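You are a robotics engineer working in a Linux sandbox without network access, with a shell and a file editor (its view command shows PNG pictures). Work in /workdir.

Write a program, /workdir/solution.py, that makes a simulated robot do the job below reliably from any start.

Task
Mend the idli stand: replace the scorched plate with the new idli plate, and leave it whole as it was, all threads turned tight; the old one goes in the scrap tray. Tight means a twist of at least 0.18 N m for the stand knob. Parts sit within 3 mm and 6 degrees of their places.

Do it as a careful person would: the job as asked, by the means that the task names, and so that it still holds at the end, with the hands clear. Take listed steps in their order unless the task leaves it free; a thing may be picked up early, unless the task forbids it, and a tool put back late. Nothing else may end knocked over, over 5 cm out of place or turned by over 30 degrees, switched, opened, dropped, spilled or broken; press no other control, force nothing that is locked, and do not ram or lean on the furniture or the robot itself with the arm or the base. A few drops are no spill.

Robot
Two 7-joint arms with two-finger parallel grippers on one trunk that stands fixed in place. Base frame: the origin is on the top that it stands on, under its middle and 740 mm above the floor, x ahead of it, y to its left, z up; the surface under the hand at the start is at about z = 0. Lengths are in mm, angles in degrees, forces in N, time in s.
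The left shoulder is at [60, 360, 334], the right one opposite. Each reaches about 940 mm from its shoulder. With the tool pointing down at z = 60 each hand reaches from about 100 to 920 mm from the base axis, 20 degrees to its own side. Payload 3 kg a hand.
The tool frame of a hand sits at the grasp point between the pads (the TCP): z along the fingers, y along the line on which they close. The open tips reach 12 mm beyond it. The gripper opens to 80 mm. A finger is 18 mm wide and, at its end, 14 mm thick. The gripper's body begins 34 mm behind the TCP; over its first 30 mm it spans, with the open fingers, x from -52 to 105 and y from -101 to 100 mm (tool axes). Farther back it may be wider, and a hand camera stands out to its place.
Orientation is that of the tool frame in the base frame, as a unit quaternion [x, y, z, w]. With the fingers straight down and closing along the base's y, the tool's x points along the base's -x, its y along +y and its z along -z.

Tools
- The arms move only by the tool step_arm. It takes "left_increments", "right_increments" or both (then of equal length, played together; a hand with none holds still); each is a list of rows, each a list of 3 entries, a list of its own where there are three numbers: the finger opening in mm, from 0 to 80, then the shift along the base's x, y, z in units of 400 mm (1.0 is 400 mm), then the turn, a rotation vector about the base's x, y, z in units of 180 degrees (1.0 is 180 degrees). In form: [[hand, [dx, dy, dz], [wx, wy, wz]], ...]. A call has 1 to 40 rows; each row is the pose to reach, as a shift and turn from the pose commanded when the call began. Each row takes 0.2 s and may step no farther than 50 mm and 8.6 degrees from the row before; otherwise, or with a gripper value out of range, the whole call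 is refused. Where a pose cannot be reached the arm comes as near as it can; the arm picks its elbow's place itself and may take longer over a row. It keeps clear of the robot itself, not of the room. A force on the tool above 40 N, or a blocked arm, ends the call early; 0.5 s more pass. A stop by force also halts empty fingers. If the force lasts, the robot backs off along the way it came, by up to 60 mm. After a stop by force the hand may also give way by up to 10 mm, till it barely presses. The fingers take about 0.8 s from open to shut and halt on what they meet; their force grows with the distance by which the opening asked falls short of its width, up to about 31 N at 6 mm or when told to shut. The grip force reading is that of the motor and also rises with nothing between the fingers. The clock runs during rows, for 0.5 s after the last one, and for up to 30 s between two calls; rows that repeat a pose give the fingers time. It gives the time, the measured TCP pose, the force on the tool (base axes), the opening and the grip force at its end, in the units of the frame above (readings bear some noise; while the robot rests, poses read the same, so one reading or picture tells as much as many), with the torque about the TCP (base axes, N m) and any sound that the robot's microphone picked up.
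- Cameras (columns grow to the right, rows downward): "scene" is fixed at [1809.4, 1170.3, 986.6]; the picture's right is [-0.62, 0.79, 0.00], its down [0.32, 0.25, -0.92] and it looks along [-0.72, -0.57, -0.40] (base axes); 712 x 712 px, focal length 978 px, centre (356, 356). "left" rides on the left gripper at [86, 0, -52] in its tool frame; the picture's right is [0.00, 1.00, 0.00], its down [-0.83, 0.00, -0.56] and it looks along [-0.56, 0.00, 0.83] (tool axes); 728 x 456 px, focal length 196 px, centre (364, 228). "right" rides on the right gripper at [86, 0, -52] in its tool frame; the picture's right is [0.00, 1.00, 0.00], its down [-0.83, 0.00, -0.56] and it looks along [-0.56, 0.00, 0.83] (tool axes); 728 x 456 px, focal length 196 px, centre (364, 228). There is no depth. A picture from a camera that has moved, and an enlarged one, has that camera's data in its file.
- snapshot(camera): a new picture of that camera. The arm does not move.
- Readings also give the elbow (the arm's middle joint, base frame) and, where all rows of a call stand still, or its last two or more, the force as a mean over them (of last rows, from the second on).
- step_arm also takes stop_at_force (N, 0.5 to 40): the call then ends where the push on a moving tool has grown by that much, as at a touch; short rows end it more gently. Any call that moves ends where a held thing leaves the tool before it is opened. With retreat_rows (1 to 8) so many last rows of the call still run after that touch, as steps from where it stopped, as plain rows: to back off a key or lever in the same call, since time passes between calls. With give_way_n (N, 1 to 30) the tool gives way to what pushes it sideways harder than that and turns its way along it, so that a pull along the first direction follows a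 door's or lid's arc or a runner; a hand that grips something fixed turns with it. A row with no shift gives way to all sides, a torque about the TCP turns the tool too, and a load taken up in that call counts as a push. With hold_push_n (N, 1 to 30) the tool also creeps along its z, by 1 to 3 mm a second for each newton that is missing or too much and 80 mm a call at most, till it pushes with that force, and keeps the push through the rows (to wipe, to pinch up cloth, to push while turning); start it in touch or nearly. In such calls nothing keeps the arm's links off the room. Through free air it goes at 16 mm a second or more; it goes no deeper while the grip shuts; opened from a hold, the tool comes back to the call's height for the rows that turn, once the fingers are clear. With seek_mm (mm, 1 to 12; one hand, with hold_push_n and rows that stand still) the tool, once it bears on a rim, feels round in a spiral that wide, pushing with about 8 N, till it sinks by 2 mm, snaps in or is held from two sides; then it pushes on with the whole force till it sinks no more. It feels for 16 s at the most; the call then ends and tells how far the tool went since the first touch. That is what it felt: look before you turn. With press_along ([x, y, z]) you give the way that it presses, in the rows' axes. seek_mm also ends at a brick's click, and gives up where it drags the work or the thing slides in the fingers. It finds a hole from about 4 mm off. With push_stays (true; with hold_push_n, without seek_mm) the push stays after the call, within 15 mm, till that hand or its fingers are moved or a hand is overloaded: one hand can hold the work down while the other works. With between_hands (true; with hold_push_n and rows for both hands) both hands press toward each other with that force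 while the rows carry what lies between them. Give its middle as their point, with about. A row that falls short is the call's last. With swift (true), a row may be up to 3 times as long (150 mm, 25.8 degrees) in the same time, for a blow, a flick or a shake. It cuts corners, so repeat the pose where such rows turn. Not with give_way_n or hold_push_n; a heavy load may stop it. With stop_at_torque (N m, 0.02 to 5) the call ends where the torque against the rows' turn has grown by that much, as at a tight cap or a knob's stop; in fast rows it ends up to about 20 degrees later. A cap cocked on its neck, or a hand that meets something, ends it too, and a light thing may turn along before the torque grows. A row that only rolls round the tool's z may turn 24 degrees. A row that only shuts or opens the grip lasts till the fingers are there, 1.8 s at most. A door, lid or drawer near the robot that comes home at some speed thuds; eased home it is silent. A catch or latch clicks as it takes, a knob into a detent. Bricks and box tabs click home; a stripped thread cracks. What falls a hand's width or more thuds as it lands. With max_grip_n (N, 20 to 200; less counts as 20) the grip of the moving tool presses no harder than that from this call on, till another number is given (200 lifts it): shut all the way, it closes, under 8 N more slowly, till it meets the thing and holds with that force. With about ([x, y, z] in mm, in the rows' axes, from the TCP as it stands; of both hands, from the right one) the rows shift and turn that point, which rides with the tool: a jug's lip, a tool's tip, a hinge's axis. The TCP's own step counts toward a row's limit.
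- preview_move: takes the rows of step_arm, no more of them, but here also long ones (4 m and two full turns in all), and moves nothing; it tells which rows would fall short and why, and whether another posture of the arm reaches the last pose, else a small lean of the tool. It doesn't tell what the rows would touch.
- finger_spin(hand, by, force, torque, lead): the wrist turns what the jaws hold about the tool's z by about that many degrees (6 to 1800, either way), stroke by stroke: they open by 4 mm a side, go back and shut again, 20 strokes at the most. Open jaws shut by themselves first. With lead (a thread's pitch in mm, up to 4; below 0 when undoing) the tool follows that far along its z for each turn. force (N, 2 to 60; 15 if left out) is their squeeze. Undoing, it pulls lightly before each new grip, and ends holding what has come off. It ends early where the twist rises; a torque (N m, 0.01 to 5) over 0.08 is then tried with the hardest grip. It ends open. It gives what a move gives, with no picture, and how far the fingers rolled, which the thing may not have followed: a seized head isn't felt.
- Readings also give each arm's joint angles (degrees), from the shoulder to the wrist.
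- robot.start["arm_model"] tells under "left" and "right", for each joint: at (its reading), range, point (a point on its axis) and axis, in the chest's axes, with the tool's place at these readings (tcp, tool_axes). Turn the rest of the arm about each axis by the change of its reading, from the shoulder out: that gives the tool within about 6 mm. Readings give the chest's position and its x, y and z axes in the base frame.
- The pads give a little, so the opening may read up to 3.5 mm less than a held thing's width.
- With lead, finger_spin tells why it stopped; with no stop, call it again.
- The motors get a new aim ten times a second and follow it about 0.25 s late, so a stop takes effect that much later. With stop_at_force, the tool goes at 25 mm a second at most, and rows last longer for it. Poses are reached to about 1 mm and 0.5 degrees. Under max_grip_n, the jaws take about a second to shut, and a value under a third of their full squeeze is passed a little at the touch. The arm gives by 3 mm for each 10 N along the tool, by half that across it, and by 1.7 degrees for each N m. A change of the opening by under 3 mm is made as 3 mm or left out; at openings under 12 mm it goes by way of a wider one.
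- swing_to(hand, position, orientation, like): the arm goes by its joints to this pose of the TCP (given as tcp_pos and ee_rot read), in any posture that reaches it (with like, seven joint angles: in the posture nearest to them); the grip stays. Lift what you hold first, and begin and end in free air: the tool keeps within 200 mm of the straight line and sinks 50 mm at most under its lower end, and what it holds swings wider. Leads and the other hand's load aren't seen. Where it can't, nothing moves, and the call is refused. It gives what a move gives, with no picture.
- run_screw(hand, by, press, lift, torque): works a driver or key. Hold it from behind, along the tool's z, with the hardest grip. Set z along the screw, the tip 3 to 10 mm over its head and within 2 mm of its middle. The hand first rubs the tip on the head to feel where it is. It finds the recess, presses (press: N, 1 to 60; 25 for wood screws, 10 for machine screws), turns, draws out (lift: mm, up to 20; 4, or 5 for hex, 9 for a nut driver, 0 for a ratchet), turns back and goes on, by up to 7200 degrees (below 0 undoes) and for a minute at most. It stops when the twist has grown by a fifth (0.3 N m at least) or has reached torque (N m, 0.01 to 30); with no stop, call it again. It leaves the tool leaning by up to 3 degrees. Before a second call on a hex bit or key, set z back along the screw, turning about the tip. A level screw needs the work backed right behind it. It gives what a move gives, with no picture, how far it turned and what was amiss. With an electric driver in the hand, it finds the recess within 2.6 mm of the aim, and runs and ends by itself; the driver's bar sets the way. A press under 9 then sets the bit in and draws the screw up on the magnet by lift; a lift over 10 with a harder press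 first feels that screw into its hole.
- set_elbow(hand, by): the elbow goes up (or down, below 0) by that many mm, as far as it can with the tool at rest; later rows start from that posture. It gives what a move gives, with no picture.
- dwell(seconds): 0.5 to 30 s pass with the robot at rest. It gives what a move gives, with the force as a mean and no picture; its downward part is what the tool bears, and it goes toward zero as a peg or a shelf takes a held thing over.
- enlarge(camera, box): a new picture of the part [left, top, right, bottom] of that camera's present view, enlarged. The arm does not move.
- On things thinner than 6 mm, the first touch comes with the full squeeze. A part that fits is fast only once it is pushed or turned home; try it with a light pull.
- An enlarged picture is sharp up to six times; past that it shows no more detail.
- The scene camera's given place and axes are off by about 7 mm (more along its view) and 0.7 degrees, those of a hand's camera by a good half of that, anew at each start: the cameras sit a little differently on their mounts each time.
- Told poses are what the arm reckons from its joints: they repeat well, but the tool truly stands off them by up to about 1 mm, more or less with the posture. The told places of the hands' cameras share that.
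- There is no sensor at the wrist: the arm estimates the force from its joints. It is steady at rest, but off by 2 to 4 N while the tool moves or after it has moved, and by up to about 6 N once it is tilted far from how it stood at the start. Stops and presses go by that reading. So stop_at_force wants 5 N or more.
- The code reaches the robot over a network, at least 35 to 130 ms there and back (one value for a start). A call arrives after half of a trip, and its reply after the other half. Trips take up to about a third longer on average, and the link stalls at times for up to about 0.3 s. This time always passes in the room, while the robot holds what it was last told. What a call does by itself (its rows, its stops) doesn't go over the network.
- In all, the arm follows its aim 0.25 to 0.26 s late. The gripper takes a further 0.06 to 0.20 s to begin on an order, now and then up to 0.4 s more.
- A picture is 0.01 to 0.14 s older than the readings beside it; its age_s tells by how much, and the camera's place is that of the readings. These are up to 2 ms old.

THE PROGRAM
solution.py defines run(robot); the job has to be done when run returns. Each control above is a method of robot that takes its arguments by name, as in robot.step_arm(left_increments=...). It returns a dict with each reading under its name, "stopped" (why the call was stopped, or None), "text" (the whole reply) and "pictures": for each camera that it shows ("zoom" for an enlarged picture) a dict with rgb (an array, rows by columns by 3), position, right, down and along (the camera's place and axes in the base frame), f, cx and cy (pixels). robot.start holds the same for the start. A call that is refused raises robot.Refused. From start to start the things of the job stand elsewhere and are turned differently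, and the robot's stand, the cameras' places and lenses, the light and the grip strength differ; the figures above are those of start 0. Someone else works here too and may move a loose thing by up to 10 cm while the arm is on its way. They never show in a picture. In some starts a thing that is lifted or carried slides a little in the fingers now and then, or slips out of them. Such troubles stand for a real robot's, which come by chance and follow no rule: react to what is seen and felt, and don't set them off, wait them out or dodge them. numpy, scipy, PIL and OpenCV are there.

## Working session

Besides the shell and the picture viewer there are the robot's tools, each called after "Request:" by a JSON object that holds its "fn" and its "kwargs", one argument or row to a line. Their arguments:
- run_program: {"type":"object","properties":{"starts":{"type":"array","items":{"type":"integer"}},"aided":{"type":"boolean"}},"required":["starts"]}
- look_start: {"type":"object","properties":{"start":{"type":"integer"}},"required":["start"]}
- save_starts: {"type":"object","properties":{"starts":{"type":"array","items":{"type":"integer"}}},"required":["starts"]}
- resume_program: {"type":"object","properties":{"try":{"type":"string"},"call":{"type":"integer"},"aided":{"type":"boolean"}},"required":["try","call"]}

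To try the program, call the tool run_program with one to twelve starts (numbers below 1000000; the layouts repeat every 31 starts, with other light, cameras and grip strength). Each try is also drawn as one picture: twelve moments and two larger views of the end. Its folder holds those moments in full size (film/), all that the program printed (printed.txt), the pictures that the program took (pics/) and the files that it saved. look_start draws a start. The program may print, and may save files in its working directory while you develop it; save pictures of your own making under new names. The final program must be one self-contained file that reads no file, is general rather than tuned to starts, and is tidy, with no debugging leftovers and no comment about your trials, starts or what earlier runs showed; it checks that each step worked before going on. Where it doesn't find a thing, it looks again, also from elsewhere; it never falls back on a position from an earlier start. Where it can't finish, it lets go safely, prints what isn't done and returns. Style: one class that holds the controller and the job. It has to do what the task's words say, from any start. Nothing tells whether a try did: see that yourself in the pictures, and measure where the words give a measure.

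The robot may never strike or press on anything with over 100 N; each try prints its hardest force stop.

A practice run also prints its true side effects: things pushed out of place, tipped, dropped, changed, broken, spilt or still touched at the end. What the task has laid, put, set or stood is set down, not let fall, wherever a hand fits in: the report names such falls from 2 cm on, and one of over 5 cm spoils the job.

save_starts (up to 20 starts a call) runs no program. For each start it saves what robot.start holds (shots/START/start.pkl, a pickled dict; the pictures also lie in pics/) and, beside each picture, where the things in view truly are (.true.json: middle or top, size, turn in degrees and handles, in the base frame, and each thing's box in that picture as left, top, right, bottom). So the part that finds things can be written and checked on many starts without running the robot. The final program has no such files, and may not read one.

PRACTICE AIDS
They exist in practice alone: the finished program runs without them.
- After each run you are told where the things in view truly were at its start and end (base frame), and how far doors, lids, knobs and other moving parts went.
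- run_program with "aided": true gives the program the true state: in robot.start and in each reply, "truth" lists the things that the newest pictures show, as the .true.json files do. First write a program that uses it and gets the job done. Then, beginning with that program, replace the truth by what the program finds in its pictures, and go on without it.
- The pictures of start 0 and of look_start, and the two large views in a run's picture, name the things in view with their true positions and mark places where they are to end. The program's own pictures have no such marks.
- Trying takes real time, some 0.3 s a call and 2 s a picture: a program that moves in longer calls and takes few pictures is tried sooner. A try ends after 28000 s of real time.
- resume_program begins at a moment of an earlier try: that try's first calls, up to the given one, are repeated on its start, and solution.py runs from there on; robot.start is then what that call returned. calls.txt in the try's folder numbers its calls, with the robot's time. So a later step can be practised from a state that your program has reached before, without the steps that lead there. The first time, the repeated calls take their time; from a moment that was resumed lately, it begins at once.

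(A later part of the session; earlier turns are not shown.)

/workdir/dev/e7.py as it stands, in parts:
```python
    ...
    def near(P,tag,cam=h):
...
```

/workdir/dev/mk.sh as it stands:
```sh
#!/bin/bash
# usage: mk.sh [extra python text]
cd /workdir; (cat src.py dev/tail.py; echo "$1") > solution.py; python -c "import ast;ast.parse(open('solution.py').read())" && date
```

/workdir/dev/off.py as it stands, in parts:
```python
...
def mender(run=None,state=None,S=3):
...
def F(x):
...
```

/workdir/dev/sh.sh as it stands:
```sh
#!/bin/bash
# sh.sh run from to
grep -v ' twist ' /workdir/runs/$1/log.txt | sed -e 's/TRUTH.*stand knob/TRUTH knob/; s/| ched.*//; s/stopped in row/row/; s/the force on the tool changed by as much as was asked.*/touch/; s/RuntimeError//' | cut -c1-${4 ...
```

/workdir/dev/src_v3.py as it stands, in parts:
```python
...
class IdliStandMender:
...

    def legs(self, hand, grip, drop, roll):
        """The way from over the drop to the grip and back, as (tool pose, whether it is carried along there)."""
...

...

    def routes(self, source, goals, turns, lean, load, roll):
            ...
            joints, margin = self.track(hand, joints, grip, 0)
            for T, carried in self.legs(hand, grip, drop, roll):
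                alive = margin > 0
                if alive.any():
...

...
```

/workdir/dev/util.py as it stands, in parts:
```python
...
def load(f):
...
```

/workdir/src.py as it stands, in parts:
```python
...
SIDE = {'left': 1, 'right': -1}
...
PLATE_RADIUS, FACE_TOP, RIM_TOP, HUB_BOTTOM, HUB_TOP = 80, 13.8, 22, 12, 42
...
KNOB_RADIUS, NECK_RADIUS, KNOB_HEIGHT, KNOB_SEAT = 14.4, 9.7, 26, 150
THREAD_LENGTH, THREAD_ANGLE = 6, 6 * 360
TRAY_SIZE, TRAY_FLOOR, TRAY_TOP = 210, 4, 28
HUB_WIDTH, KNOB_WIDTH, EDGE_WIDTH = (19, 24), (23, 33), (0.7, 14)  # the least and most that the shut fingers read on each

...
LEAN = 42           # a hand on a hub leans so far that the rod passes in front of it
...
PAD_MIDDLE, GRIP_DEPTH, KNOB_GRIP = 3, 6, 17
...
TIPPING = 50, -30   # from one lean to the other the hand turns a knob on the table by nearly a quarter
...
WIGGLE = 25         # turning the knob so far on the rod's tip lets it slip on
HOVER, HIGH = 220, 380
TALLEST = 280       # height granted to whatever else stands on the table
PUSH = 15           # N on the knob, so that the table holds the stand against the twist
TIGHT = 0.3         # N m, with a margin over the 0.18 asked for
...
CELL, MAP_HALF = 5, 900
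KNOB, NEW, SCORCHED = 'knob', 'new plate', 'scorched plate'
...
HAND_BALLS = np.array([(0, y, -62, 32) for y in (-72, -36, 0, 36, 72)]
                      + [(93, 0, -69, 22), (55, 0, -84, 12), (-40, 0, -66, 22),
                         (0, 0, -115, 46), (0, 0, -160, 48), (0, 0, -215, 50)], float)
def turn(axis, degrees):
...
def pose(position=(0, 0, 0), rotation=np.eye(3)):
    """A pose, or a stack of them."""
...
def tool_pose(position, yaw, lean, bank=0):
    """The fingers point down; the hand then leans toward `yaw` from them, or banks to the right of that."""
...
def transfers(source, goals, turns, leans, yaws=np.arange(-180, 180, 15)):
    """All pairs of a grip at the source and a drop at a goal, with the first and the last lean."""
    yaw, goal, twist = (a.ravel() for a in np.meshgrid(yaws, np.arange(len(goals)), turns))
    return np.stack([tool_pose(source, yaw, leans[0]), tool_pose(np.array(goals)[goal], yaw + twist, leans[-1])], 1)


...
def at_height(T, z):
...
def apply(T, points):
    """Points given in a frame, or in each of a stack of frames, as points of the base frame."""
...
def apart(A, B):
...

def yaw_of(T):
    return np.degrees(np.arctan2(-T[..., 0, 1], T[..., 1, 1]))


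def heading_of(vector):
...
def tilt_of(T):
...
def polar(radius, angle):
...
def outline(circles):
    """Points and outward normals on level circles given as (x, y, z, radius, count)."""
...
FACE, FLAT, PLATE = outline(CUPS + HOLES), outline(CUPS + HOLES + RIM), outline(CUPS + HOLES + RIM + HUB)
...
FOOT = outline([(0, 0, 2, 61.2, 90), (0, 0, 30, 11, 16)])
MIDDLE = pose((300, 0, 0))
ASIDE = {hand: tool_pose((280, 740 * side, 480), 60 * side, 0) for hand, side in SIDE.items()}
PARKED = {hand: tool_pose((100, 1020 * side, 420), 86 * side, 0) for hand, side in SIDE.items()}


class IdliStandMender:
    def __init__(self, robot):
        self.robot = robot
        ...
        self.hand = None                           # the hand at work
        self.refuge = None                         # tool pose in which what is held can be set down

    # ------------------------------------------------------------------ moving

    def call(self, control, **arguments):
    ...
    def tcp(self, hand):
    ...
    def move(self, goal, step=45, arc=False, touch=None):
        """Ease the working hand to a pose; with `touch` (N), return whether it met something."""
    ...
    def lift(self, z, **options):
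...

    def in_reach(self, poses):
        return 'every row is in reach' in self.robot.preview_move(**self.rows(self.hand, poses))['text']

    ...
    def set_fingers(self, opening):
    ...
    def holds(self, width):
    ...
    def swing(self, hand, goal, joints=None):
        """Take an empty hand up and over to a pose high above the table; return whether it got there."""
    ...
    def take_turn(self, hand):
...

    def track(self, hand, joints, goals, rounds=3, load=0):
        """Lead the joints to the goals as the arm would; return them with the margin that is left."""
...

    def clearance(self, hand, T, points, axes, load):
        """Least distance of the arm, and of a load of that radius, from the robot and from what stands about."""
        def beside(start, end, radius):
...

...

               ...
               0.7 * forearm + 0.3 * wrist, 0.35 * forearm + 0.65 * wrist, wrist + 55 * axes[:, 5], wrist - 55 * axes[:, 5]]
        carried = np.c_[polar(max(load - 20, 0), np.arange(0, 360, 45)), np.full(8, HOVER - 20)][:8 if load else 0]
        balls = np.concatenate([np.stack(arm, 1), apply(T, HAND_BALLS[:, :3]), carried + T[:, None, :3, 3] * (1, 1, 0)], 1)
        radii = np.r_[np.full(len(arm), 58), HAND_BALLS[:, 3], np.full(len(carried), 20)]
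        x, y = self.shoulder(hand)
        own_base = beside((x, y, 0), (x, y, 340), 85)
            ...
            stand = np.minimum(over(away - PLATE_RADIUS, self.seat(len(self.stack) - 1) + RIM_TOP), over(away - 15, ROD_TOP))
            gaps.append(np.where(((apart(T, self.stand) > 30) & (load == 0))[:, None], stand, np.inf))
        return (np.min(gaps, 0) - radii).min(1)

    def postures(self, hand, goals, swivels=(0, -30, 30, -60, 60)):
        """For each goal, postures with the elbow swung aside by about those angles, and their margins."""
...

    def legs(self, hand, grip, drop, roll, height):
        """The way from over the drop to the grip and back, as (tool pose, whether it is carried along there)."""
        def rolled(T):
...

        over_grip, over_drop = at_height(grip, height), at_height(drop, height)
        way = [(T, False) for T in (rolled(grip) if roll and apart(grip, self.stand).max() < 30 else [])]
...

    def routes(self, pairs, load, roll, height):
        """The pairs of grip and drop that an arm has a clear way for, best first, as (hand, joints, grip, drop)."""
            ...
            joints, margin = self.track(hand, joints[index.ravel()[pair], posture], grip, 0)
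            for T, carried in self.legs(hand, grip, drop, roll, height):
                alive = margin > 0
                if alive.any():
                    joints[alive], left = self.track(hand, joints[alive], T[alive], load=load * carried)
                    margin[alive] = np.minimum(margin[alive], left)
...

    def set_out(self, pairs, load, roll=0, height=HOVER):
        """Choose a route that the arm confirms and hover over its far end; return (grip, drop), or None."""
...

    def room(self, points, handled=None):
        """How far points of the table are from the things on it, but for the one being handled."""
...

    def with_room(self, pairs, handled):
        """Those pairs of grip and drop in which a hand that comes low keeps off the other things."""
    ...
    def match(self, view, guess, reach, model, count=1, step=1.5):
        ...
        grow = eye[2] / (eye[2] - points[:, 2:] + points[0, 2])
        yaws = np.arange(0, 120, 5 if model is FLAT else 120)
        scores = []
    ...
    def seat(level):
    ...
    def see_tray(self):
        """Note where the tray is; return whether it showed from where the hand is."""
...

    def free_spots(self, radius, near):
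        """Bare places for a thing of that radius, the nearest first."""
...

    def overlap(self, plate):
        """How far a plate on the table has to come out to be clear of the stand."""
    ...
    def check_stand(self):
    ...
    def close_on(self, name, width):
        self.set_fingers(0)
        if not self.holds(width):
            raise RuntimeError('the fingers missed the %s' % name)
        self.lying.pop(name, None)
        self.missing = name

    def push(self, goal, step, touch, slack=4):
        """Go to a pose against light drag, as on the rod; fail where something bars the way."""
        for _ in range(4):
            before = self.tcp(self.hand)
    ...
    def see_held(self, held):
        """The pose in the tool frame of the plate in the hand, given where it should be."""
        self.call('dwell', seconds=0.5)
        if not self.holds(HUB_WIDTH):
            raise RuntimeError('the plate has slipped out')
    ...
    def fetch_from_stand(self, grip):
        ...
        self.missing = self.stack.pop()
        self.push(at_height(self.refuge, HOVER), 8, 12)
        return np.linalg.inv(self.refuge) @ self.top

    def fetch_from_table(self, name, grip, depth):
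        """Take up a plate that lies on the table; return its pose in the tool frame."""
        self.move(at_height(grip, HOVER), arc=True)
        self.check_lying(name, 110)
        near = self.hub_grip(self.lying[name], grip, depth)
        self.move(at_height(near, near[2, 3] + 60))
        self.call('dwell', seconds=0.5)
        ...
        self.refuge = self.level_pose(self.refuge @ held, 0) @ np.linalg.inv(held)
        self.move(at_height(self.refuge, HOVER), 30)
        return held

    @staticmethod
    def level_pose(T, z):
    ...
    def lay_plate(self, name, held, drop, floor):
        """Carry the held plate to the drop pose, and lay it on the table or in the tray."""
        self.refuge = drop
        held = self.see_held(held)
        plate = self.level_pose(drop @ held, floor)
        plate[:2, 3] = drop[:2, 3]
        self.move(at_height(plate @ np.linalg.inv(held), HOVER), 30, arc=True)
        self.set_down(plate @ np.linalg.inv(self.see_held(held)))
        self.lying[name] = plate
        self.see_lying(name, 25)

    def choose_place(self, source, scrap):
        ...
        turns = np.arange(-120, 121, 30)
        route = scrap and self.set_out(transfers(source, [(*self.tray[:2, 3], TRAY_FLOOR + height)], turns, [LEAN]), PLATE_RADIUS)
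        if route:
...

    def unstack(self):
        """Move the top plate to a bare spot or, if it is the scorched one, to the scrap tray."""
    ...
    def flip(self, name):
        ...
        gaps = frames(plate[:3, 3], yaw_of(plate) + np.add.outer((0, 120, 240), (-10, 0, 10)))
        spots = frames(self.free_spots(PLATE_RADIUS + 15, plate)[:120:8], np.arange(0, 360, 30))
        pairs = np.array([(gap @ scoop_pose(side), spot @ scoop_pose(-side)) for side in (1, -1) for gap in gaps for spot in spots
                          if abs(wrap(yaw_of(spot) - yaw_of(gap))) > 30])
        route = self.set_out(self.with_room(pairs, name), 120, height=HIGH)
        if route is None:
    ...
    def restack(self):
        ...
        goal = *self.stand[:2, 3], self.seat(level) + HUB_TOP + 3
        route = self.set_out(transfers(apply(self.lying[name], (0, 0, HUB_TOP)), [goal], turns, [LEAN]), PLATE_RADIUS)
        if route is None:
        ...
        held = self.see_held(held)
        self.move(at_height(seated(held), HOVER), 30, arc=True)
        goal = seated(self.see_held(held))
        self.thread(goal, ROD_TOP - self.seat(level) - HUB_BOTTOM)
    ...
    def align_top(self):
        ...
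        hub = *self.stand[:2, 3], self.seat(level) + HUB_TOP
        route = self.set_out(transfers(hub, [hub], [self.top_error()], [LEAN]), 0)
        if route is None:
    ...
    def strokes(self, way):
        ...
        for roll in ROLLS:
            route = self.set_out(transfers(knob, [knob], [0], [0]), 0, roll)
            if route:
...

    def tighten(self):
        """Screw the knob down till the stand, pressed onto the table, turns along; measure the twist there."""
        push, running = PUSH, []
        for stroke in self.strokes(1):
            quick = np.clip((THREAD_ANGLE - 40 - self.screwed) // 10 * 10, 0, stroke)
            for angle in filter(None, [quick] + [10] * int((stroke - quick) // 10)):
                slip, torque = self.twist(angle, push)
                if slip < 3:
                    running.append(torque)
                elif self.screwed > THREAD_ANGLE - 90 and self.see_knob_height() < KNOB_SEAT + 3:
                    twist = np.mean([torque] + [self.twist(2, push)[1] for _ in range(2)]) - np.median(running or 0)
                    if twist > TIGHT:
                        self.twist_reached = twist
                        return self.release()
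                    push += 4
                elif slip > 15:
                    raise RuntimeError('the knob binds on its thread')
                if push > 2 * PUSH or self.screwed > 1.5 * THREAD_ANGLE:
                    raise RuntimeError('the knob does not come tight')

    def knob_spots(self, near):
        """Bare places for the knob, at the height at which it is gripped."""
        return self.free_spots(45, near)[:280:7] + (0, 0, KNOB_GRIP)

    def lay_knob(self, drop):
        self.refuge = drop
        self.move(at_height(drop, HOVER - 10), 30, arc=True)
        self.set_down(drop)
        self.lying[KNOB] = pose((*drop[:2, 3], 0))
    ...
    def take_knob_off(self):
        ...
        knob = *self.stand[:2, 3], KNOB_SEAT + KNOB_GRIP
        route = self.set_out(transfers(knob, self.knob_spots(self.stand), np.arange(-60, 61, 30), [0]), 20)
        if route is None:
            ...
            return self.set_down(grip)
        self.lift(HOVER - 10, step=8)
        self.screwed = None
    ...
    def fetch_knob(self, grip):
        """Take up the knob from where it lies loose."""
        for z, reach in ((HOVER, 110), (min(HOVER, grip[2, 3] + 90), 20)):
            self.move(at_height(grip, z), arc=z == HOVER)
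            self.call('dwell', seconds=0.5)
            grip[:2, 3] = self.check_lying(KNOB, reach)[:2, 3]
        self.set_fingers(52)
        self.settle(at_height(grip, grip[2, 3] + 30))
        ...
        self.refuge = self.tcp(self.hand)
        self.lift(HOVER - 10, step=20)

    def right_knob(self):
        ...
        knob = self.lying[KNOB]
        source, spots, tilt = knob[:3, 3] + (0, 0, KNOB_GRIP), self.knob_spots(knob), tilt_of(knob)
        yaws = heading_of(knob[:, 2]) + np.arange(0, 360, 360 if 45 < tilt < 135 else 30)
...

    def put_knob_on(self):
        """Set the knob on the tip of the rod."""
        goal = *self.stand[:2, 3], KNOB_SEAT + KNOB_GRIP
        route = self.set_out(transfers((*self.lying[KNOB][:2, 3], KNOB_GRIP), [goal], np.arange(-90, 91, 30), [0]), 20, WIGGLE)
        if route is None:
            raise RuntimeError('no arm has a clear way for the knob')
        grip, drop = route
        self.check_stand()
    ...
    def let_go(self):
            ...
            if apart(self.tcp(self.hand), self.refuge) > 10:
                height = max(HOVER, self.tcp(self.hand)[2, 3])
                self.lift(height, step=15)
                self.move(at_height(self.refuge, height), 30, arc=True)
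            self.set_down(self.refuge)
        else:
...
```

```bash
cd /workdir && cat > dev/yw.py <<'EOF'
import json,glob,os
for S in sorted(int(os.path.basename(d)) for d in glob.glob('shots/*')):
    th={}
    for f in glob.glob('shots/%d/pics/*.true.json'%S):
        for t in json.load(open(f))['things']:
            th[(t['name'],tuple(t.get('centre',t.get('top'))))]=t
    foot=[t for t in th.values() if 'foot' in t['name']]
    if not foot: print(S,'no foot'); continue
    foot=foot[0]
    pl=sorted((t for t in th.values() if 'plate' in t['name'] and abs(t['centre'][0]-foot['centre'][0])<12 and abs(t['centre'][1]-foot['centre'][1])<12),key=lambda t:t['centre'][2])
    new=[t for t in th.values() if 'plate' in t['name'] and t not in pl]
    print(S,S%31,foot['centre'][:2],[(int(t['centre'][2]),int((t['yaw']-foot['yaw']-60*round((t['centre'][2]-39)/30)+60)%120-60)) for t in pl],[(t['centre'],t['tilt']) for t in new])
EOF
python dev/yw.py; grep -m1 TRUTH runs/033_start75/log.txt; grep TRUTH runs/033_start75/log.txt | tail -2; ls runs/033_start75
```

```text
0 0 [372.0, -166.0] [(39, 0), (69, 0), (99, 0), (129, 0)] [([221.0, -155.0, 21.0], 0)]
1 1 [258.0, 187.0] [(39, 18), (69, 10), (99, 11), (129, 12)] [([358.0, 203.0, 21.0], 0)]
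2 2 [322.0, -223.0] [(39, -1), (69, 0), (99, 0), (129, 0)] [([260.0, -318.0, 24.0], 5)]
3 3 [369.0, 232.0] [(39, 0), (69, 0), (99, 0), (129, 0)] [([245.0, 368.0, 21.0], 0)]
4 no foot
5 5 [236.0, 135.0] [(39, 0), (69, 0), (99, 0), (129, 0)] [([337.0, 285.0, 21.0], 0)]
6 6 [157.0, 178.0] [(39, 0), (69, 0), (99, 1), (129, 1)] [([265.0, 414.0, 21.0], 0)]
7 7 [214.0, 120.0] [(39, -1), (69, 0), (99, 0), (129, 0)] [([257.0, 241.0, 23.0], 4)]
8 8 [359.0, 176.0] [(39, 12), (69, 5), (99, 6), (129, 6)] [([242.0, 323.0, 21.0], 0)]
9 9 [163.0, 147.0] [(39, 0), (69, 0), (99, 0), (129, 0)] [([358.0, 357.0, 21.0], 0)]
10 10 [270.0, 24.0] [(39, 0), (69, 0), (99, 0), (129, 0)] [([414.0, 283.0, 21.0], 0)]
11 11 [323.0, 164.0] [(39, 0), (69, 0), (99, 0), (129, 0)] [([389.0, 333.0, 21.0], 0)]
12 12 [394.0, 87.0] [(39, 0), (69, 0), (99, 0), (129, 0)] [([359.0, 315.0, 21.0], 0)]
13 13 [321.0, 104.0] [(39, 33), (69, 23), (99, 34), (129, 34)] [([345.0, 268.0, 21.0], 180)]
14 14 [327.0, 170.0] [(39, 0), (69, 0), (99, 0), (129, 0)] [([243.0, 323.0, 21.0], 0)]
15 15 [333.0, 160.0] [(39, -4), (69, 0), (99, 0), (129, 0)] [([412.0, 223.0, 27.0], 7)]
16 16 [329.0, 85.0] [(39, 0), (69, 0), (99, 0), (129, 0)] [([230.0, 220.0, 21.0], 0)]
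17 17 [387.0, 274.0] [(40, 0), (70, -21), (100, -6), (130, -6)] [([382.0, 403.0, 24.0], 3)]
18 18 [226.0, -209.0] [(39, 0), (69, 0), (99, 0), (129, 0)] [([272.0, -361.0, 21.0], 0)]
19 19 [177.0, 146.0] [(39, 0), (69, 0), (99, 0), (129, 0)] [([256.0, 401.0, 21.0], 0)]
20 20 [320.0, 144.0] [(39, 0), (69, 0), (99, 0), (129, 0)] [([226.0, 248.0, 21.0], 0)]
21 21 [358.0, 295.0] [(39, -15), (69, -7), (99, -7), (129, -7)] [([294.0, 444.0, 21.0], 0)]
22 22 [391.0, 388.0] [(39, 0), (69, 0), (99, 0), (129, 0)] [([260.0, 457.0, 21.0], 0)]
23 23 [363.0, 197.0] [(39, 0), (69, 0), (99, 0), (129, 0)] [([292.0, 335.0, 21.0], 0)]
24 24 [361.0, 207.0] [(39, 0), (69, 0), (99, 0), (129, 0)] [([301.0, 394.0, 21.0], 0)]
25 25 [337.0, 159.0] [(39, 0), (69, 0), (99, 0), (129, 0)] [([262.0, 356.0, 21.0], 0)]
26 26 [158.0, 164.0] [(39, 0), (69, 0), (99, 0), (129, 0)] [([337.0, 288.0, 21.0], 0)]
27 27 [225.0, 187.0] [(39, 0), (69, 0), (99, 0), (129, 0)] [([315.0, 406.0, 21.0], 0)]
28 28 [312.0, 192.0] [(39, 0), (69, 0), (99, 0), (129, 0)] [([268.0, 308.0, 28.0], 12)]
29 29 [249.0, 240.0] [(39, 0), (69, 0), (99, 0), (129, 0)] [([226.0, 408.0, 21.0], 0)]
30 30 [64.0, 171.0] [(39, 0), (69, 0), (99, 0), (129, 0)] [([220.0, 276.0, 21.0], 0)]
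31 0 [372.0, -166.0] [(39, 0), (69, 0), (99, 0), (129, 0)] [([221.0, -155.0, 21.0], 0)]
32 1 [258.0, 187.0] [(39, 18), (69, 10), (99, 11), (129, 12)] [([358.0, 203.0, 21.0], 0)]
33 2 [322.0, -223.0] [(39, -1), (69, 0), (99, 0), (129, 0)] [([260.0, -318.0, 24.0], 5)]
44 13 [321.0, 104.0] [(39, 33), (69, 23), (99, 34), (129, 34)] [([345.0, 268.0, 21.0], 180)]
46 15 [333.0, 160.0] [(39, -4), (69, 0), (99, 0), (129, 0)] [([412.0, 223.0, 27.0], 7)]
48 17 [387.0, 274.0] [(40, 0), (70, -21), (100, -6), (130, -6)] [([382.0, 403.0, 24.0], 3)]
59 28 [312.0, 192.0] [(39, 0), (69, 0), (99, 0), (129, 0)] [([268.0, 308.0, 28.0], 12)]
75 13 [321.0, 104.0] [(39, 33), (69, 23), (99, 34), (129, 34)] [([345.0, 268.0, 21.0], 180)]
1000 8 [359.0, 177.0] [(39, 12), (69, 5), (99, 6), (129, 6)] [([242.0, 323.0, 21.0], 0)]
5013 22 [391.0, 388.0] [(39, 0), (69, 0), (99, 0), (129, 0)] [([260.0, 457.0, 21.0], 0)]
  73  123.1 TRUTH stand foot [321, 104, 82] y-65 t0 | idli plate [345, 268, 21] y29 t180 | idli plate [321, 104, 69] y18 t0 | idli plate [322, 104, 99] y-31 t0 | idli plate [321, 104, 129] y29 t0 | stand knob [321, 104, 163] y-64 t0 | ched plate [322, 104, 39] y-32 t0
 802 1164.7 TRUTH stand foot [319, 88, 82] y-65 t0 | idli plate [318, 88, 39] y-30 t0 | idli plate [319, 88, 69] y29 t0 | idli plate [319, 88, 99] y-31 t0 | idli plate [319, 87, 129] y29 t0 | stand knob [319, 88, 163] y-28 t0 | ched plate [301, -154, 25] y-15 t0
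 812 1174.4 TRUTH stand foot [319, 88, 82] y-65 t0 | idli plate [318, 88, 39] y-30 t0 | idli plate [319, 88, 69] y29 t0 | idli plate [319, 88, 99] y-31 t0 | idli plate [319, 87, 129] y29 t0 | stand knob [319, 88, 163] y-28 t0 | ched plate [301, -154, 25] y-15 t0
calls.txt
film
film.png
log.txt
pics
printed.txt
solution.py
start.pkl
state_000.pkl
state_073.pkl
state_111.pkl
state_126.pkl
state_241.pkl
state_273.pkl
state_310.pkl
state_339.pkl
state_374.pkl
state_405.pkl
state_448.pkl
state_490.pkl
state_510.pkl
state_520.pkl
state_527.pkl
state_537.pkl
state_578.pkl
state_621.pkl
state_662.pkl
state_802.pkl
```

```bash
cd /workdir && cp src.py dev/src_v4.py && cat > dev/p5.py <<'EOF'
s=open('/workdir/src.py').read()
def rep(a,b,n=1):
    global s
    assert s.count(a)==n,(s.count(a),a)
    s=s.replace(a,b)
rep("(19, 24), (23, 33), (0.7, 14)","(19, 24), (23, 36), (0.7, 14)")
rep("MIDDLE = pose((300, 0, 0))\n","""MIDDLE = pose((300, 0, 0))

# The middles of balls of 20 mm radius that fill what is carried, from the TCP.
NO_LOAD, KNOB_LOAD = np.zeros((0, 3)), np.array([(0, 0, -10)])
PLATE_LOAD, HANGING_LOAD = outline([(0, 0, -20, 60, 8)])[0], outline([(0, 0, -180, 100, 8)])[0]

""")
rep("""def yaw_of(T):""","""def alike(A, B):
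    return apart(A, B) < 50 and abs(A - B)[:3, :3].max() < 0.3


def yaw_of(T):""")
rep("""        self.refuge = None                         # tool pose in which what is held can be set down
""","""        self.refuge = None                         # tool pose in which what is held can be set down
        self.cruise = HOVER                        # the height at which the present route is travelled
""")
rep("""    def in_reach(self, poses):""",'''    def cross(self, goal, step=30):
        """Go over to hover above a pose, at the height that the route calls for."""
        if self.tcp(self.hand)[2, 3] < self.cruise - 10:
            self.lift(self.cruise, step=step)
        self.move(at_height(goal, self.cruise), step, arc=True)
        if self.cruise > HOVER:
            self.lift(HOVER, step=step)
        self.call('dwell', seconds=0.5)

    def in_reach(self, poses):''')
rep("def track(self, hand, joints, goals, rounds=3, load=0):","def track(self, hand, joints, goals, rounds=3, load=NO_LOAD):")
rep('"""Least distance of the arm, and of a load of that radius, from the robot and from what stands about."""','"""Least distance of the arm and its load from the robot and from what stands about."""')
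rep("""        carried = np.c_[polar(max(load - 20, 0), np.arange(0, 360, 45)), np.full(8, HOVER - 20)][:8 if load else 0]
        balls = np.concatenate([np.stack(arm, 1), apply(T, HAND_BALLS[:, :3]), carried + T[:, None, :3, 3] * (1, 1, 0)], 1)
        radii = np.r_[np.full(len(arm), 58), HAND_BALLS[:, 3], np.full(len(carried), 20)]
""","""        balls = np.concatenate([np.stack(arm, 1), apply(T, HAND_BALLS[:, :3]), load + T[:, None, :3, 3]], 1)
        radii = np.r_[np.full(len(arm), 58), HAND_BALLS[:, 3], np.full(len(load), 20)]
""")
rep("& (load == 0))","& (len(load) == 0))")
rep("def legs(self, hand, grip, drop, roll, height):","def legs(self, hand, grip, drop, roll):")
rep('"""The way from over the drop to the grip and back, as (tool pose, whether it is carried along there)."""','"""The way from the grip to the drop and up from there, as (tool pose, whether the load is carried across)."""')
rep("at_height(grip, height), at_height(drop, height)","at_height(grip, self.cruise), at_height(drop, self.cruise)")
rep("def routes(self, pairs, load, roll, height):","def routes(self, pairs, load, roll):")
rep("in self.legs(hand, grip, drop, roll, height):\n                alive","in self.legs(hand, grip, drop, roll):\n                alive")
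rep("load=load * carried)","load=load if carried else NO_LOAD)")
a=s.index("    def set_out("); b=s.index("    def room(")
s=s[:a]+'''    def set_out(self, choices, load=NO_LOAD, roll=0, heights=(HOVER, HIGH)):
        """Choose a route that the arm confirms and hover over its far end; return (grip, drop), or None.

        The choices are stacks of such pairs; they and the heights to travel at come in order of preference.
        """
        for self.cruise, pairs in itertools.product(heights, filter(len, choices)):
            failed = []
            for hand, joints, *ends in self.routes(pairs, load, roll):
                if any(sum(other == hand and alike(end, T) for other, T in failed) > 1 for end in ends):
                    continue
                self.take_turn(hand)
                if self.swing(hand, at_height(ends[1], HIGH), joints):
                    if self.in_reach([T for T, _ in self.legs(hand, *ends, roll)][::-1] + ends[:1]):
                        self.lift(self.cruise)
                        self.call('dwell', seconds=0.5)
                        return ends
                failed += [(hand, end) for end in ends]
                if len(failed) > 20:
                    break
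        return None

'''+s[b:]
rep("yaws = np.arange(0, 120, 5 if model is FLAT else 120)","yaws = np.arange(-60, 60, 5) if model is FLAT else [0]")
rep("""        self.set_fingers(0)
        if not self.holds(width):
            raise RuntimeError('the fingers missed the %s' % name)
        self.lying.pop(name, None)
        self.missing = name
""","""        self.lying.pop(name, None)
        self.missing = name
        self.set_fingers(0)
        if not self.holds(width):
            raise RuntimeError('the fingers missed the %s' % name)
""")
rep('''        """The pose in the tool frame of the plate in the hand, given where it should be."""
        self.call('dwell', seconds=0.5)
''','''        """The pose in the tool frame of the plate in the hand, given where it should be."""
''')
rep("""        self.push(at_height(self.refuge, HOVER), 8, 12)
        return np.linalg.inv(self.refuge) @ self.top
""","""        self.push(at_height(self.refuge, HOVER), 8, 12)
        self.call('dwell', seconds=0.5)
        return np.linalg.inv(self.refuge) @ self.top
""")
rep("""        self.move(at_height(grip, HOVER), arc=True)
        self.check_lying(name, 110)
""","""        self.cross(grip, 45)
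        self.check_lying(name, 110)
""")
rep("""        self.move(at_height(self.refuge, HOVER), 30)
        return held
""","""        self.move(at_height(self.refuge, HOVER), 30)
        self.call('dwell', seconds=0.5)
        return held
""")
rep('''        self.refuge = drop
        held = self.see_held(held)
        plate = self.level_pose(drop @ held, floor)
        plate[:2, 3] = drop[:2, 3]
        self.move(at_height(plate @ np.linalg.inv(held), HOVER), 30, arc=True)
        self.set_down(plate @ np.linalg.inv(self.see_held(held)))
        self.lying[name] = plate
''','''        def laid(held):
            return pose((*drop[:2, 3], floor), turn('z', yaw_of(drop @ held))) @ np.linalg.inv(held)

        self.refuge = drop
        held = self.see_held(held)
        self.cross(laid(held))
        held = self.see_held(held)
        self.set_down(laid(held))
        self.lying[name] = laid(held) @ held
''')
a=s.index("        route = scrap and self.set_out("); b=s.index("    def unstack(")
s=s[:a]+'''        tray = *self.tray[:2, 3], TRAY_FLOOR + height
        route = scrap and self.set_out([transfers(source, [tray], turns, [LEAN])], PLATE_LOAD)
        if route:
            grip, drop = route
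            if not self.see_tray() or apart(self.tray, drop) > 30:
                raise RuntimeError('the scrap tray has been moved')
            drop[:2, 3] = self.tray[:2, 3]
            return grip, drop, TRAY_FLOOR
        spots = self.free_spots(PLATE_RADIUS, self.tray if scrap else self.stand) + (0, 0, height)
        choices = spots[:12], spots[len(spots) // 10::len(spots) // 30 + 1]
        route = self.set_out([transfers(source, choice, turns, [LEAN]) for choice in choices], PLATE_LOAD)
        if route is None:
            raise RuntimeError('no arm has a clear way to a bare spot')
        self.check_spot(route[1], PLATE_RADIUS)
        return *route, 0

'''+s[b:]
rep("""        self.move(at_height(grip, HOVER), arc=True)
        self.call('dwell', seconds=0.5)
        self.check_stand()
""","""        self.cross(grip, 45)
        self.check_stand()
""",2)
rep("self.set_out(self.with_room(pairs, name), 120, height=HIGH)","self.set_out([self.with_room(pairs, name)], HANGING_LOAD, heights=[HIGH])")
rep("""        route = self.set_out(transfers(apply(self.lying[name], (0, 0, HUB_TOP)), [goal], turns, [LEAN]), PLATE_RADIUS)""",
"""        route = self.set_out([transfers(apply(self.lying[name], (0, 0, HUB_TOP)), [goal], turns, [LEAN])], PLATE_LOAD)""")
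rep("        self.move(at_height(seated(held), HOVER), 30, arc=True)\n","        self.cross(seated(held))\n")
rep("self.set_out(transfers(hub, [hub], [self.top_error()], [LEAN]), 0)","self.set_out([transfers(hub, [hub], [self.top_error()], [LEAN])], heights=[HOVER])")
rep("self.set_out(transfers(knob, [knob], [0], [0]), 0, roll)","self.set_out([transfers(knob, [knob], [0], [0])], roll=roll, heights=[HOVER])")
a=s.index("    def tighten("); b=s.index("    def knob_spots(")
s=s[:a]+'''    def tighten(self):
        """Screw the knob down till the stand, pressed onto the table, turns along."""
        running = []
        for stroke in self.strokes(1):
            quick = np.clip((THREAD_ANGLE - 40 - self.screwed) // 10 * 10, 0, stroke)
            for angle in filter(None, [quick] + [10] * int((stroke - quick) // 10)):
                slip, torque = self.twist(angle, PUSH)
                if slip < 3:
                    running.append(torque)
                elif self.screwed > THREAD_ANGLE - 90 and self.see_knob_height() < KNOB_SEAT + 3:
                    return self.nip_up(np.median(running or 0))
                if slip > 15 or self.screwed > 1.5 * THREAD_ANGLE:
                    raise RuntimeError('the knob does not run down its thread')

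    def nip_up(self, running_torque):
        """Measure the twist at which the stand turns along, and press harder till that is enough."""
        for push in range(PUSH, 2 * PUSH + 1, 5):
            twist = np.mean([self.twist(2, push)[1] for _ in range(3)]) - running_torque
            if twist > TIGHT:
                self.twist_reached = twist
                return self.release()
        raise RuntimeError('the knob does not come tight')

'''+s[b:]
rep("""        self.move(at_height(drop, HOVER - 10), 30, arc=True)
""","""        self.cross(drop)
""",2)
rep("self.set_out(transfers(knob, self.knob_spots(self.stand), np.arange(-60, 61, 30), [0]), 20)","self.set_out([transfers(knob, self.knob_spots(self.stand), np.arange(-60, 61, 30), [0])], KNOB_LOAD)")
rep("self.lift(HOVER - 10, step=8)","self.lift(HOVER, step=8)")
rep("""        for z, reach in ((HOVER, 110), (min(HOVER, grip[2, 3] + 90), 20)):
            self.move(at_height(grip, z), arc=z == HOVER)
            self.call('dwell', seconds=0.5)
            grip[:2, 3] = self.check_lying(KNOB, reach)[:2, 3]
""","""        self.cross(grip, 45)
        grip[:2, 3] = self.check_lying(KNOB, 110)[:2, 3]
        self.move(at_height(grip, min(HOVER, grip[2, 3] + 90)))
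        self.call('dwell', seconds=0.5)
        grip[:2, 3] = self.check_lying(KNOB, 20)[:2, 3]
""")
rep("self.lift(HOVER - 10, step=20)","self.lift(HOVER, step=20)")
a=s.index("        source, spots, tilt = knob[:3, 3]"); b=s.index("    def put_knob_on(")
s=s[:a]+'''        source, tilt, turns = knob[:3, 3] + (0, 0, KNOB_GRIP), tilt_of(knob), np.arange(-90, 91, 45)
        choices = []
        if tilt > 45 and knob[2, 3] == 0:
            yaws = heading_of(knob[:, 2]) + np.arange(0, 360, 360 if tilt < 135 else 30)
            choices.append([transfers(source, self.knob_spots(knob), turns, TIPPING[::way], yaws + 90 - 90 * way) for way in (1, -1)])
        for askew in ([0], [-30, -15, 15, 30]):
            yaws = heading_of(knob[:, 2]) + np.add.outer((0, 90, 180, 270), askew).ravel()
            choices.append([transfers(source, self.knob_spots(MIDDLE)[::2], turns, [lean], yaws) for lean in (0, 20, LEAN)])
        route = self.set_out([self.with_room(np.concatenate(pairs), KNOB) for pairs in choices], KNOB_LOAD)
        if route is None:
            raise RuntimeError('no arm has a clear way to the fallen knob')
        self.check_spot(route[1], 30)
        self.fetch_knob(route[0])
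        self.lay_knob(route[1])

'''+s[b:]
rep("""        route = self.set_out(transfers((*self.lying[KNOB][:2, 3], KNOB_GRIP), [goal], np.arange(-90, 91, 30), [0]), 20, WIGGLE)
        if route is None:
            raise RuntimeError('no arm has a clear way for the knob')
""","""        pairs = transfers((*self.lying[KNOB][:2, 3], KNOB_GRIP), [goal], np.arange(-90, 91, 30), [0])
        route = self.set_out([self.with_room(pairs, KNOB)], KNOB_LOAD, WIGGLE)
        if route is None:
            return self.right_knob()
""")
rep("""                height = max(HOVER, self.tcp(self.hand)[2, 3])
                self.lift(height, step=15)
                self.move(at_height(self.refuge, height), 30, arc=True)
""","""                self.cross(self.refuge, 15)
""")
open('/workdir/src.py','w').write(s)
EOF
python dev/p5.py && cat > dev/r90c.py <<'EOF'
import sys,time; sys.path.insert(0,'/workdir/dev')
from off import *
m=mender('/workdir/runs/033_start90',292)
spots=m.free_spots(PLATE_RADIUS,m.stand)+(0,0,38.2)
src=(*m.stand[:2,3],m.seat(1)+HUB_TOP)
m.cruise=HIGH
t=time.time()
R=m.routes(transfers(src,spots[:12],np.arange(-120,121,30),[LEAN]),PLATE_LOAD,0)
print(len(R),time.time()-t)
for r in R[:5]: print(r[0],r[1].round(),F(r[2]),F(r[3]))
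m=mender('/workdir/runs/033_start65',565)
def so(choices,load):
    for m.cruise in (HOVER,HIGH):
      for p in choices:
        t=time.time(); R=m.routes(p,load,0); print(m.cruise,len(p),len(R),round(time.time()-t,1))
        for r in R[:4]: print('   ',r[0],r[1].round(),F(r[2]),F(r[3]), m.track(r[0],*m.postures(r[0],r[2][None])[0][:,:1],r[2][None])[1].round())
m.set_out=so
try: m.right_knob()
except RuntimeError: pass
EOF
python dev/r90c.py
```

```text
219 2.0503032207489014
left [ 60.  41.   3.  60. -45.  74. -92.] <309.4 194.7 90.0 y-105.0 t138.0> <535.0 -270.0 38.2 y-165.0 t138.0>
left [  57.   35.    3.   73.  -41.   47. -115.] <309.4 194.7 90.0 y-105.0 t138.0> <535.0 -305.0 38.2 y165.0 t138.0>
left [  60.   39.    5.   66.  -43.   52. -112.] <309.4 194.7 90.0 y-105.0 t138.0> <500.0 -340.0 38.2 y165.0 t138.0>
right [ 18.  -9.   7. 126. -42.  76. -65.] <309.4 194.7 90.0 y-165.0 t138.0> <535.0 -270.0 38.2 y105.0 t138.0>
left [ 56.  38.   2.  63. -44.  81. -84.] <309.4 194.7 90.0 y-90.0 t138.0> <570.0 -200.0 38.2 y-150.0 t138.0>
220 0 0 0.0
220 868 192 0.4
    right [  62.    3.  -17.  108.    1.   69. -106.] <170.9 232.2 17.0 y150.0 t180.0> <465.0 45.0 17.0 y150.0 t180.0> [25.]
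    right [ 67.   3. -23. 108.   1.  69. -61.] <170.9 232.2 17.0 y150.0 t180.0> <465.0 45.0 17.0 y105.0 t180.0> [25.]
    right [  92.    4.  -49.  108.    3.   69. -107.] <170.9 232.2 17.0 y150.0 t180.0> <465.0 45.0 17.0 y150.0 t180.0> [25.]
    right [  51.    3.   -6.  108.    0.   69. -195.] <170.9 232.2 17.0 y150.0 t180.0> <465.0 45.0 17.0 y-120.0 t180.0> [25.]
220 3742 843 1.6
    right [ 62.   3. -17. 108.   1.  69. -91.] <170.9 232.2 17.0 y135.0 t180.0> <465.0 45.0 17.0 y135.0 t180.0> [24.]
    right [ 62.   3. -17. 108.   1.  69. -46.] <170.9 232.2 17.0 y90.0 t180.0> <465.0 45.0 17.0 y90.0 t180.0> [19.]
    right [ 62.   3. -17. 108.   1.  69. -76.] <170.9 232.2 17.0 y120.0 t180.0> <465.0 45.0 17.0 y120.0 t180.0> [24.]
    right [ 57.   3. -12. 108.   1.  69. -90.] <170.9 232.2 17.0 y90.0 t180.0> <465.0 45.0 17.0 y135.0 t180.0> [19.]
380 0 0 0.0
380 868 19 0.4
    right [ 50.   7. -11. 103.  20.  79.  63.] <170.9 232.2 17.0 y-30.0 t160.0> <465.0 45.0 17.0 y-30.0 t160.0> [14.]
    right [ 47.  16.  -0.  88.  -5.  96. -13.] <170.9 232.2 17.0 y-30.0 t160.0> <465.0 45.0 17.0 y60.0 t160.0> [14.]
    right [ 70.  18. -28.  88.   2.  96. -18.] <170.9 232.2 17.0 y-30.0 t160.0> <465.0 45.0 17.0 y60.0 t160.0> [14.]
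    right [ 41.  11. -20.  97.  19.  86.  47.] <170.9 232.2 17.0 y-30.0 t160.0> <570.0 -95.0 17.0 y-30.0 t160.0> [14.]
380 3742 101 1.6
    right [48. 16. -4. 87.  1. 96. -1.] <170.9 232.2 17.0 y-0.0 t160.0> <465.0 45.0 17.0 y45.0 t160.0> [27.]
    right [ 72.  19. -32.  87.   8.  97.  -6.] <170.9 232.2 17.0 y-0.0 t160.0> <465.0 45.0 17.0 y45.0 t160.0> [27.]
    right [ 40.  16. -18.  89.  12.  95.  21.] <170.9 232.2 17.0 y-0.0 t160.0> <570.0 -95.0 17.0 y-0.0 t160.0> [27.]
    right [ 40.  16. -13.  88.  -2.  95. -17.] <170.9 232.2 17.0 y-0.0 t160.0> <570.0 -95.0 17.0 y45.0 t160.0> [27.]
```

```bash
cd /workdir && cat > dev/p6.py <<'EOF'
s=open('/workdir/src.py').read()
def rep(a,b,n=1):
    global s
    assert s.count(a)==n,(s.count(a),a)
    s=s.replace(a,b)
a=s.index("    def free_spots("); b=s.index("    def overlap(")
s=s[:a]+'''    def free_spots(self, radius, near, z):
        """Points at a height over bare places for a thing of that radius: the handiest ones, and a spread of the rest."""
        ticks = np.arange(-MAP_HALF, MAP_HALF + 1, CELL)
        cells = np.dstack(np.meshgrid(ticks, ticks))[::7, ::7].reshape(-1, 2)
        room = CELL * cv2.distanceTransform(self.free, cv2.DIST_L2, 5)[::7, ::7].ravel()
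        room = np.minimum(room, self.room(cells))
        from_robot = np.linalg.norm(cells[:, None] - [(0, 0), *map(self.shoulder, SIDE)], axis=2).min(1)
        cost = np.linalg.norm(cells - near[:2, 3], axis=1) + 1000 * (room < radius + 20) + 3 * np.maximum(280 - from_robot, 0)
        fits = (room > radius + 10) & (cells[:, 0] > 120)
        if not fits.any():
            raise RuntimeError('the table has no room left')
        spots = np.c_[cells, np.full(len(cells), z)][fits][np.argsort(cost[fits])]
        return spots[:12], spots[12::len(spots) // 30 + 1]

'''+s[b:]
rep("""        spots = self.free_spots(PLATE_RADIUS, self.tray if scrap else self.stand) + (0, 0, height)
        choices = spots[:12], spots[len(spots) // 10::len(spots) // 30 + 1]
        route = self.set_out([transfers(source, choice, turns, [LEAN]) for choice in choices], PLATE_LOAD)
""","""        spots = self.free_spots(PLATE_RADIUS, self.tray if scrap else self.stand, height)
        route = self.set_out([transfers(source, some, turns, [LEAN]) for some in spots], PLATE_LOAD)
""")
rep("frames(self.free_spots(PLATE_RADIUS + 15, plate)[:120:8], np.arange(0, 360, 30))","frames(np.vstack(self.free_spots(PLATE_RADIUS + 15, plate, 0))[::2], np.arange(0, 360, 30))")
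a=s.index("    def knob_spots("); b=s.index("    def lay_knob(")
s=s[:a]+s[b:]
rep("""        route = self.set_out([transfers(knob, self.knob_spots(self.stand), np.arange(-60, 61, 30), [0])], KNOB_LOAD)
""","""        spots = self.free_spots(KNOB_ROOM, self.stand, KNOB_GRIP)
        route = self.set_out([transfers(knob, some, np.arange(-60, 61, 30), [0]) for some in spots], KNOB_LOAD)
""")
rep("""        choices = []
        if tilt > 45""","""        spots, choices = np.vstack(self.free_spots(KNOB_ROOM, MIDDLE, KNOB_GRIP)), []
        if tilt > 45""")
rep("self.knob_spots(knob), turns","spots, turns")
rep("self.knob_spots(MIDDLE)[::2], turns","spots[::2], turns")
rep("HOVER, HIGH = 220, 380\n","HOVER, HIGH = 220, 380\nKNOB_ROOM = 45      # bare table round a place for the knob\n")
rep("""    return np.stack([tool_pose(source, yaw, leans[0]), tool_pose(np.array(goals)[goal], yaw + twist, leans[-1])], 1)""",
"""    if not len(goal):
        return np.zeros((0, 2, 4, 4))
    return np.stack([tool_pose(source, yaw, leans[0]), tool_pose(np.array(goals)[goal], yaw + twist, leans[-1])], 1)""")
open('/workdir/src.py','w').write(s)
EOF
python dev/p6.py && python -c "
import numpy as np, scipy
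from scipy.spatial.transform import Rotation
print(scipy.__version__)
try: print(Rotation.from_rotvec(np.zeros((0,3))).as_matrix().shape)
except Exception as e: print(e)
" && sed -i 's/^spots=.*/spots=m.free_spots(PLATE_RADIUS,m.stand,38.2)[0]/' dev/r90c.py && python dev/r90c.py | head -16 && dev/mk.sh "RESUME='/workdir/runs/033_start65/state_565.pkl'"
```

```text
1.16.1
(0, 3, 3)
219 2.2073442935943604
left [ 60.  41.   3.  60. -45.  74. -92.] <309.4 194.7 90.0 y-105.0 t138.0> <535.0 -270.0 38.2 y-165.0 t138.0>
left [  57.   35.    3.   73.  -41.   47. -115.] <309.4 194.7 90.0 y-105.0 t138.0> <535.0 -305.0 38.2 y165.0 t138.0>
left [  60.   39.    5.   66.  -43.   52. -112.] <309.4 194.7 90.0 y-105.0 t138.0> <500.0 -340.0 38.2 y165.0 t138.0>
right [ 18.  -9.   7. 126. -42.  76. -65.] <309.4 194.7 90.0 y-165.0 t138.0> <535.0 -270.0 38.2 y105.0 t138.0>
left [ 56.  38.   2.  63. -44.  81. -84.] <309.4 194.7 90.0 y-90.0 t138.0> <570.0 -200.0 38.2 y-150.0 t138.0>
220 0 0 0.0
220 801 256 0.4
    right [  62.    3.  -17.  108.    1.   69. -106.] <170.9 232.2 17.0 y150.0 t180.0> <465.0 45.0 17.0 y150.0 t180.0> [25.]
    right [ 67.   3. -23. 108.   1.  69. -61.] <170.9 232.2 17.0 y150.0 t180.0> <465.0 45.0 17.0 y105.0 t180.0> [25.]
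    right [  92.    4.  -49.  108.    3.   69. -107.] <170.9 232.2 17.0 y150.0 t180.0> <465.0 45.0 17.0 y150.0 t180.0> [25.]
    right [  51.    3.   -6.  108.    0.   69. -195.] <170.9 232.2 17.0 y150.0 t180.0> <465.0 45.0 17.0 y-120.0 t180.0> [25.]
220 3447 1092 1.7
    right [ 62.   3. -17. 108.   1.  69. -91.] <170.9 232.2 17.0 y135.0 t180.0> <465.0 45.0 17.0 y135.0 t180.0> [24.]
    right [ 62.   3. -17. 108.   1.  69. -46.] <170.9 232.2 17.0 y90.0 t180.0> <465.0 45.0 17.0 y90.0 t180.0> [19.]
    right [ 62.   3. -17. 108.   1.  69. -76.] <170.9 232.2 17.0 y120.0 t180.0> <465.0 45.0 17.0 y120.0 t180.0> [24.]
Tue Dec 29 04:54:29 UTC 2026
```

Request:
{"fn": "resume_program", "kwargs": {
  "try": "033_start65",
  "call": 565,
  "aided": true
}}

```text
start 65: the program ran to its end; ended at 2442 s after 969 calls; force stops 0; side effects: none; picture: runs/034_start65/film.png
truly, at the start (base frame, mm): idli stand foot middle [369.0, 231.0, 82.0], turned -36.0 degrees; idli plate middle [245.0, 368.0, 21.0], turned -78.0 degrees; idli plate middle [369.0, 232.0, 69.0], turned 24.0 degrees; idli plate middle [369.0, 232.0, 99.0], turned -36.0 degrees; idli plate middle [369.0, 232.0, 129.0], turned 24.0 degrees; stand knob middle [369.0, 231.0, 163.0], turned -36.0 degrees; scorched plate middle [369.0, 231.0, 39.0], turned -36.0 degrees; scrap top [270.0, -13.0, 4.0], turned -89.0 degrees; idli stand leaflet middle [660.0, 242.0, 133.0], turned -86.0 degrees
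truly, at the end (base frame, mm): idli stand foot middle [374.0, 239.0, 82.0], turned -19.0 degrees; idli plate middle [374.0, 239.0, 39.0], turned -17.0 degrees; idli plate middle [375.0, 239.0, 69.0], turned -77.0 degrees; idli plate middle [374.0, 239.0, 99.0], turned -17.0 degrees; idli plate middle [375.0, 240.0, 129.0], turned 43.0 degrees; stand knob middle [170.0, 228.0, 14.0], turned -30.0 degrees; scorched plate middle [271.0, -14.0, 25.0], turned -17.0 degrees; scrap top [270.0, -13.0, 4.0], turned -89.0 degrees
right knob: no arm has a clear way to the fallen knob
right knob: no arm has a clear way to the fallen knob
right knob: no arm has a clear way to the fallen knob
right knob: no arm has a clear way to the fallen knob
right knob: no arm has a clear way to the fallen knob
right knob: no arm has a clear way to the fallen knob
right knob: no arm has a clear way to the fallen knob
right knob: no arm has a clear way to the fallen knob
right knob: no arm has a clear way to the fallen knob
right knob: no arm has a clear way to the fallen knob
right knob: no arm has a clear way to the fallen knob
Not done: the knob has not been screwed on tight; the work has not been looked over.
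```

```bash
cd /workdir; dev/sh.sh 034_start65 0 80 330 | cut -c1-330 | head -50; grep -m3 -A0 "swing_to" runs/034_start65/calls.txt | tail -2; ls runs/034_start65/pics | head; ls runs/034_start65/film
```

```text
--
9 15.8 s swing_to
1071_zoom.json
1071_zoom.png
1072_right.json
1072_right.png
1161_zoom.json
1161_zoom.png
1162_right.json
1162_right.png
1250_zoom.json
1250_zoom.png
00_0s.png
01_58s.png
02_115s.png
03_234s.png
04_366s.png
05_559s.png
06_770s.png
07_954s.png
08_1181s.png
09_1628s.png
10_2013s.png
11_2442s.png
```

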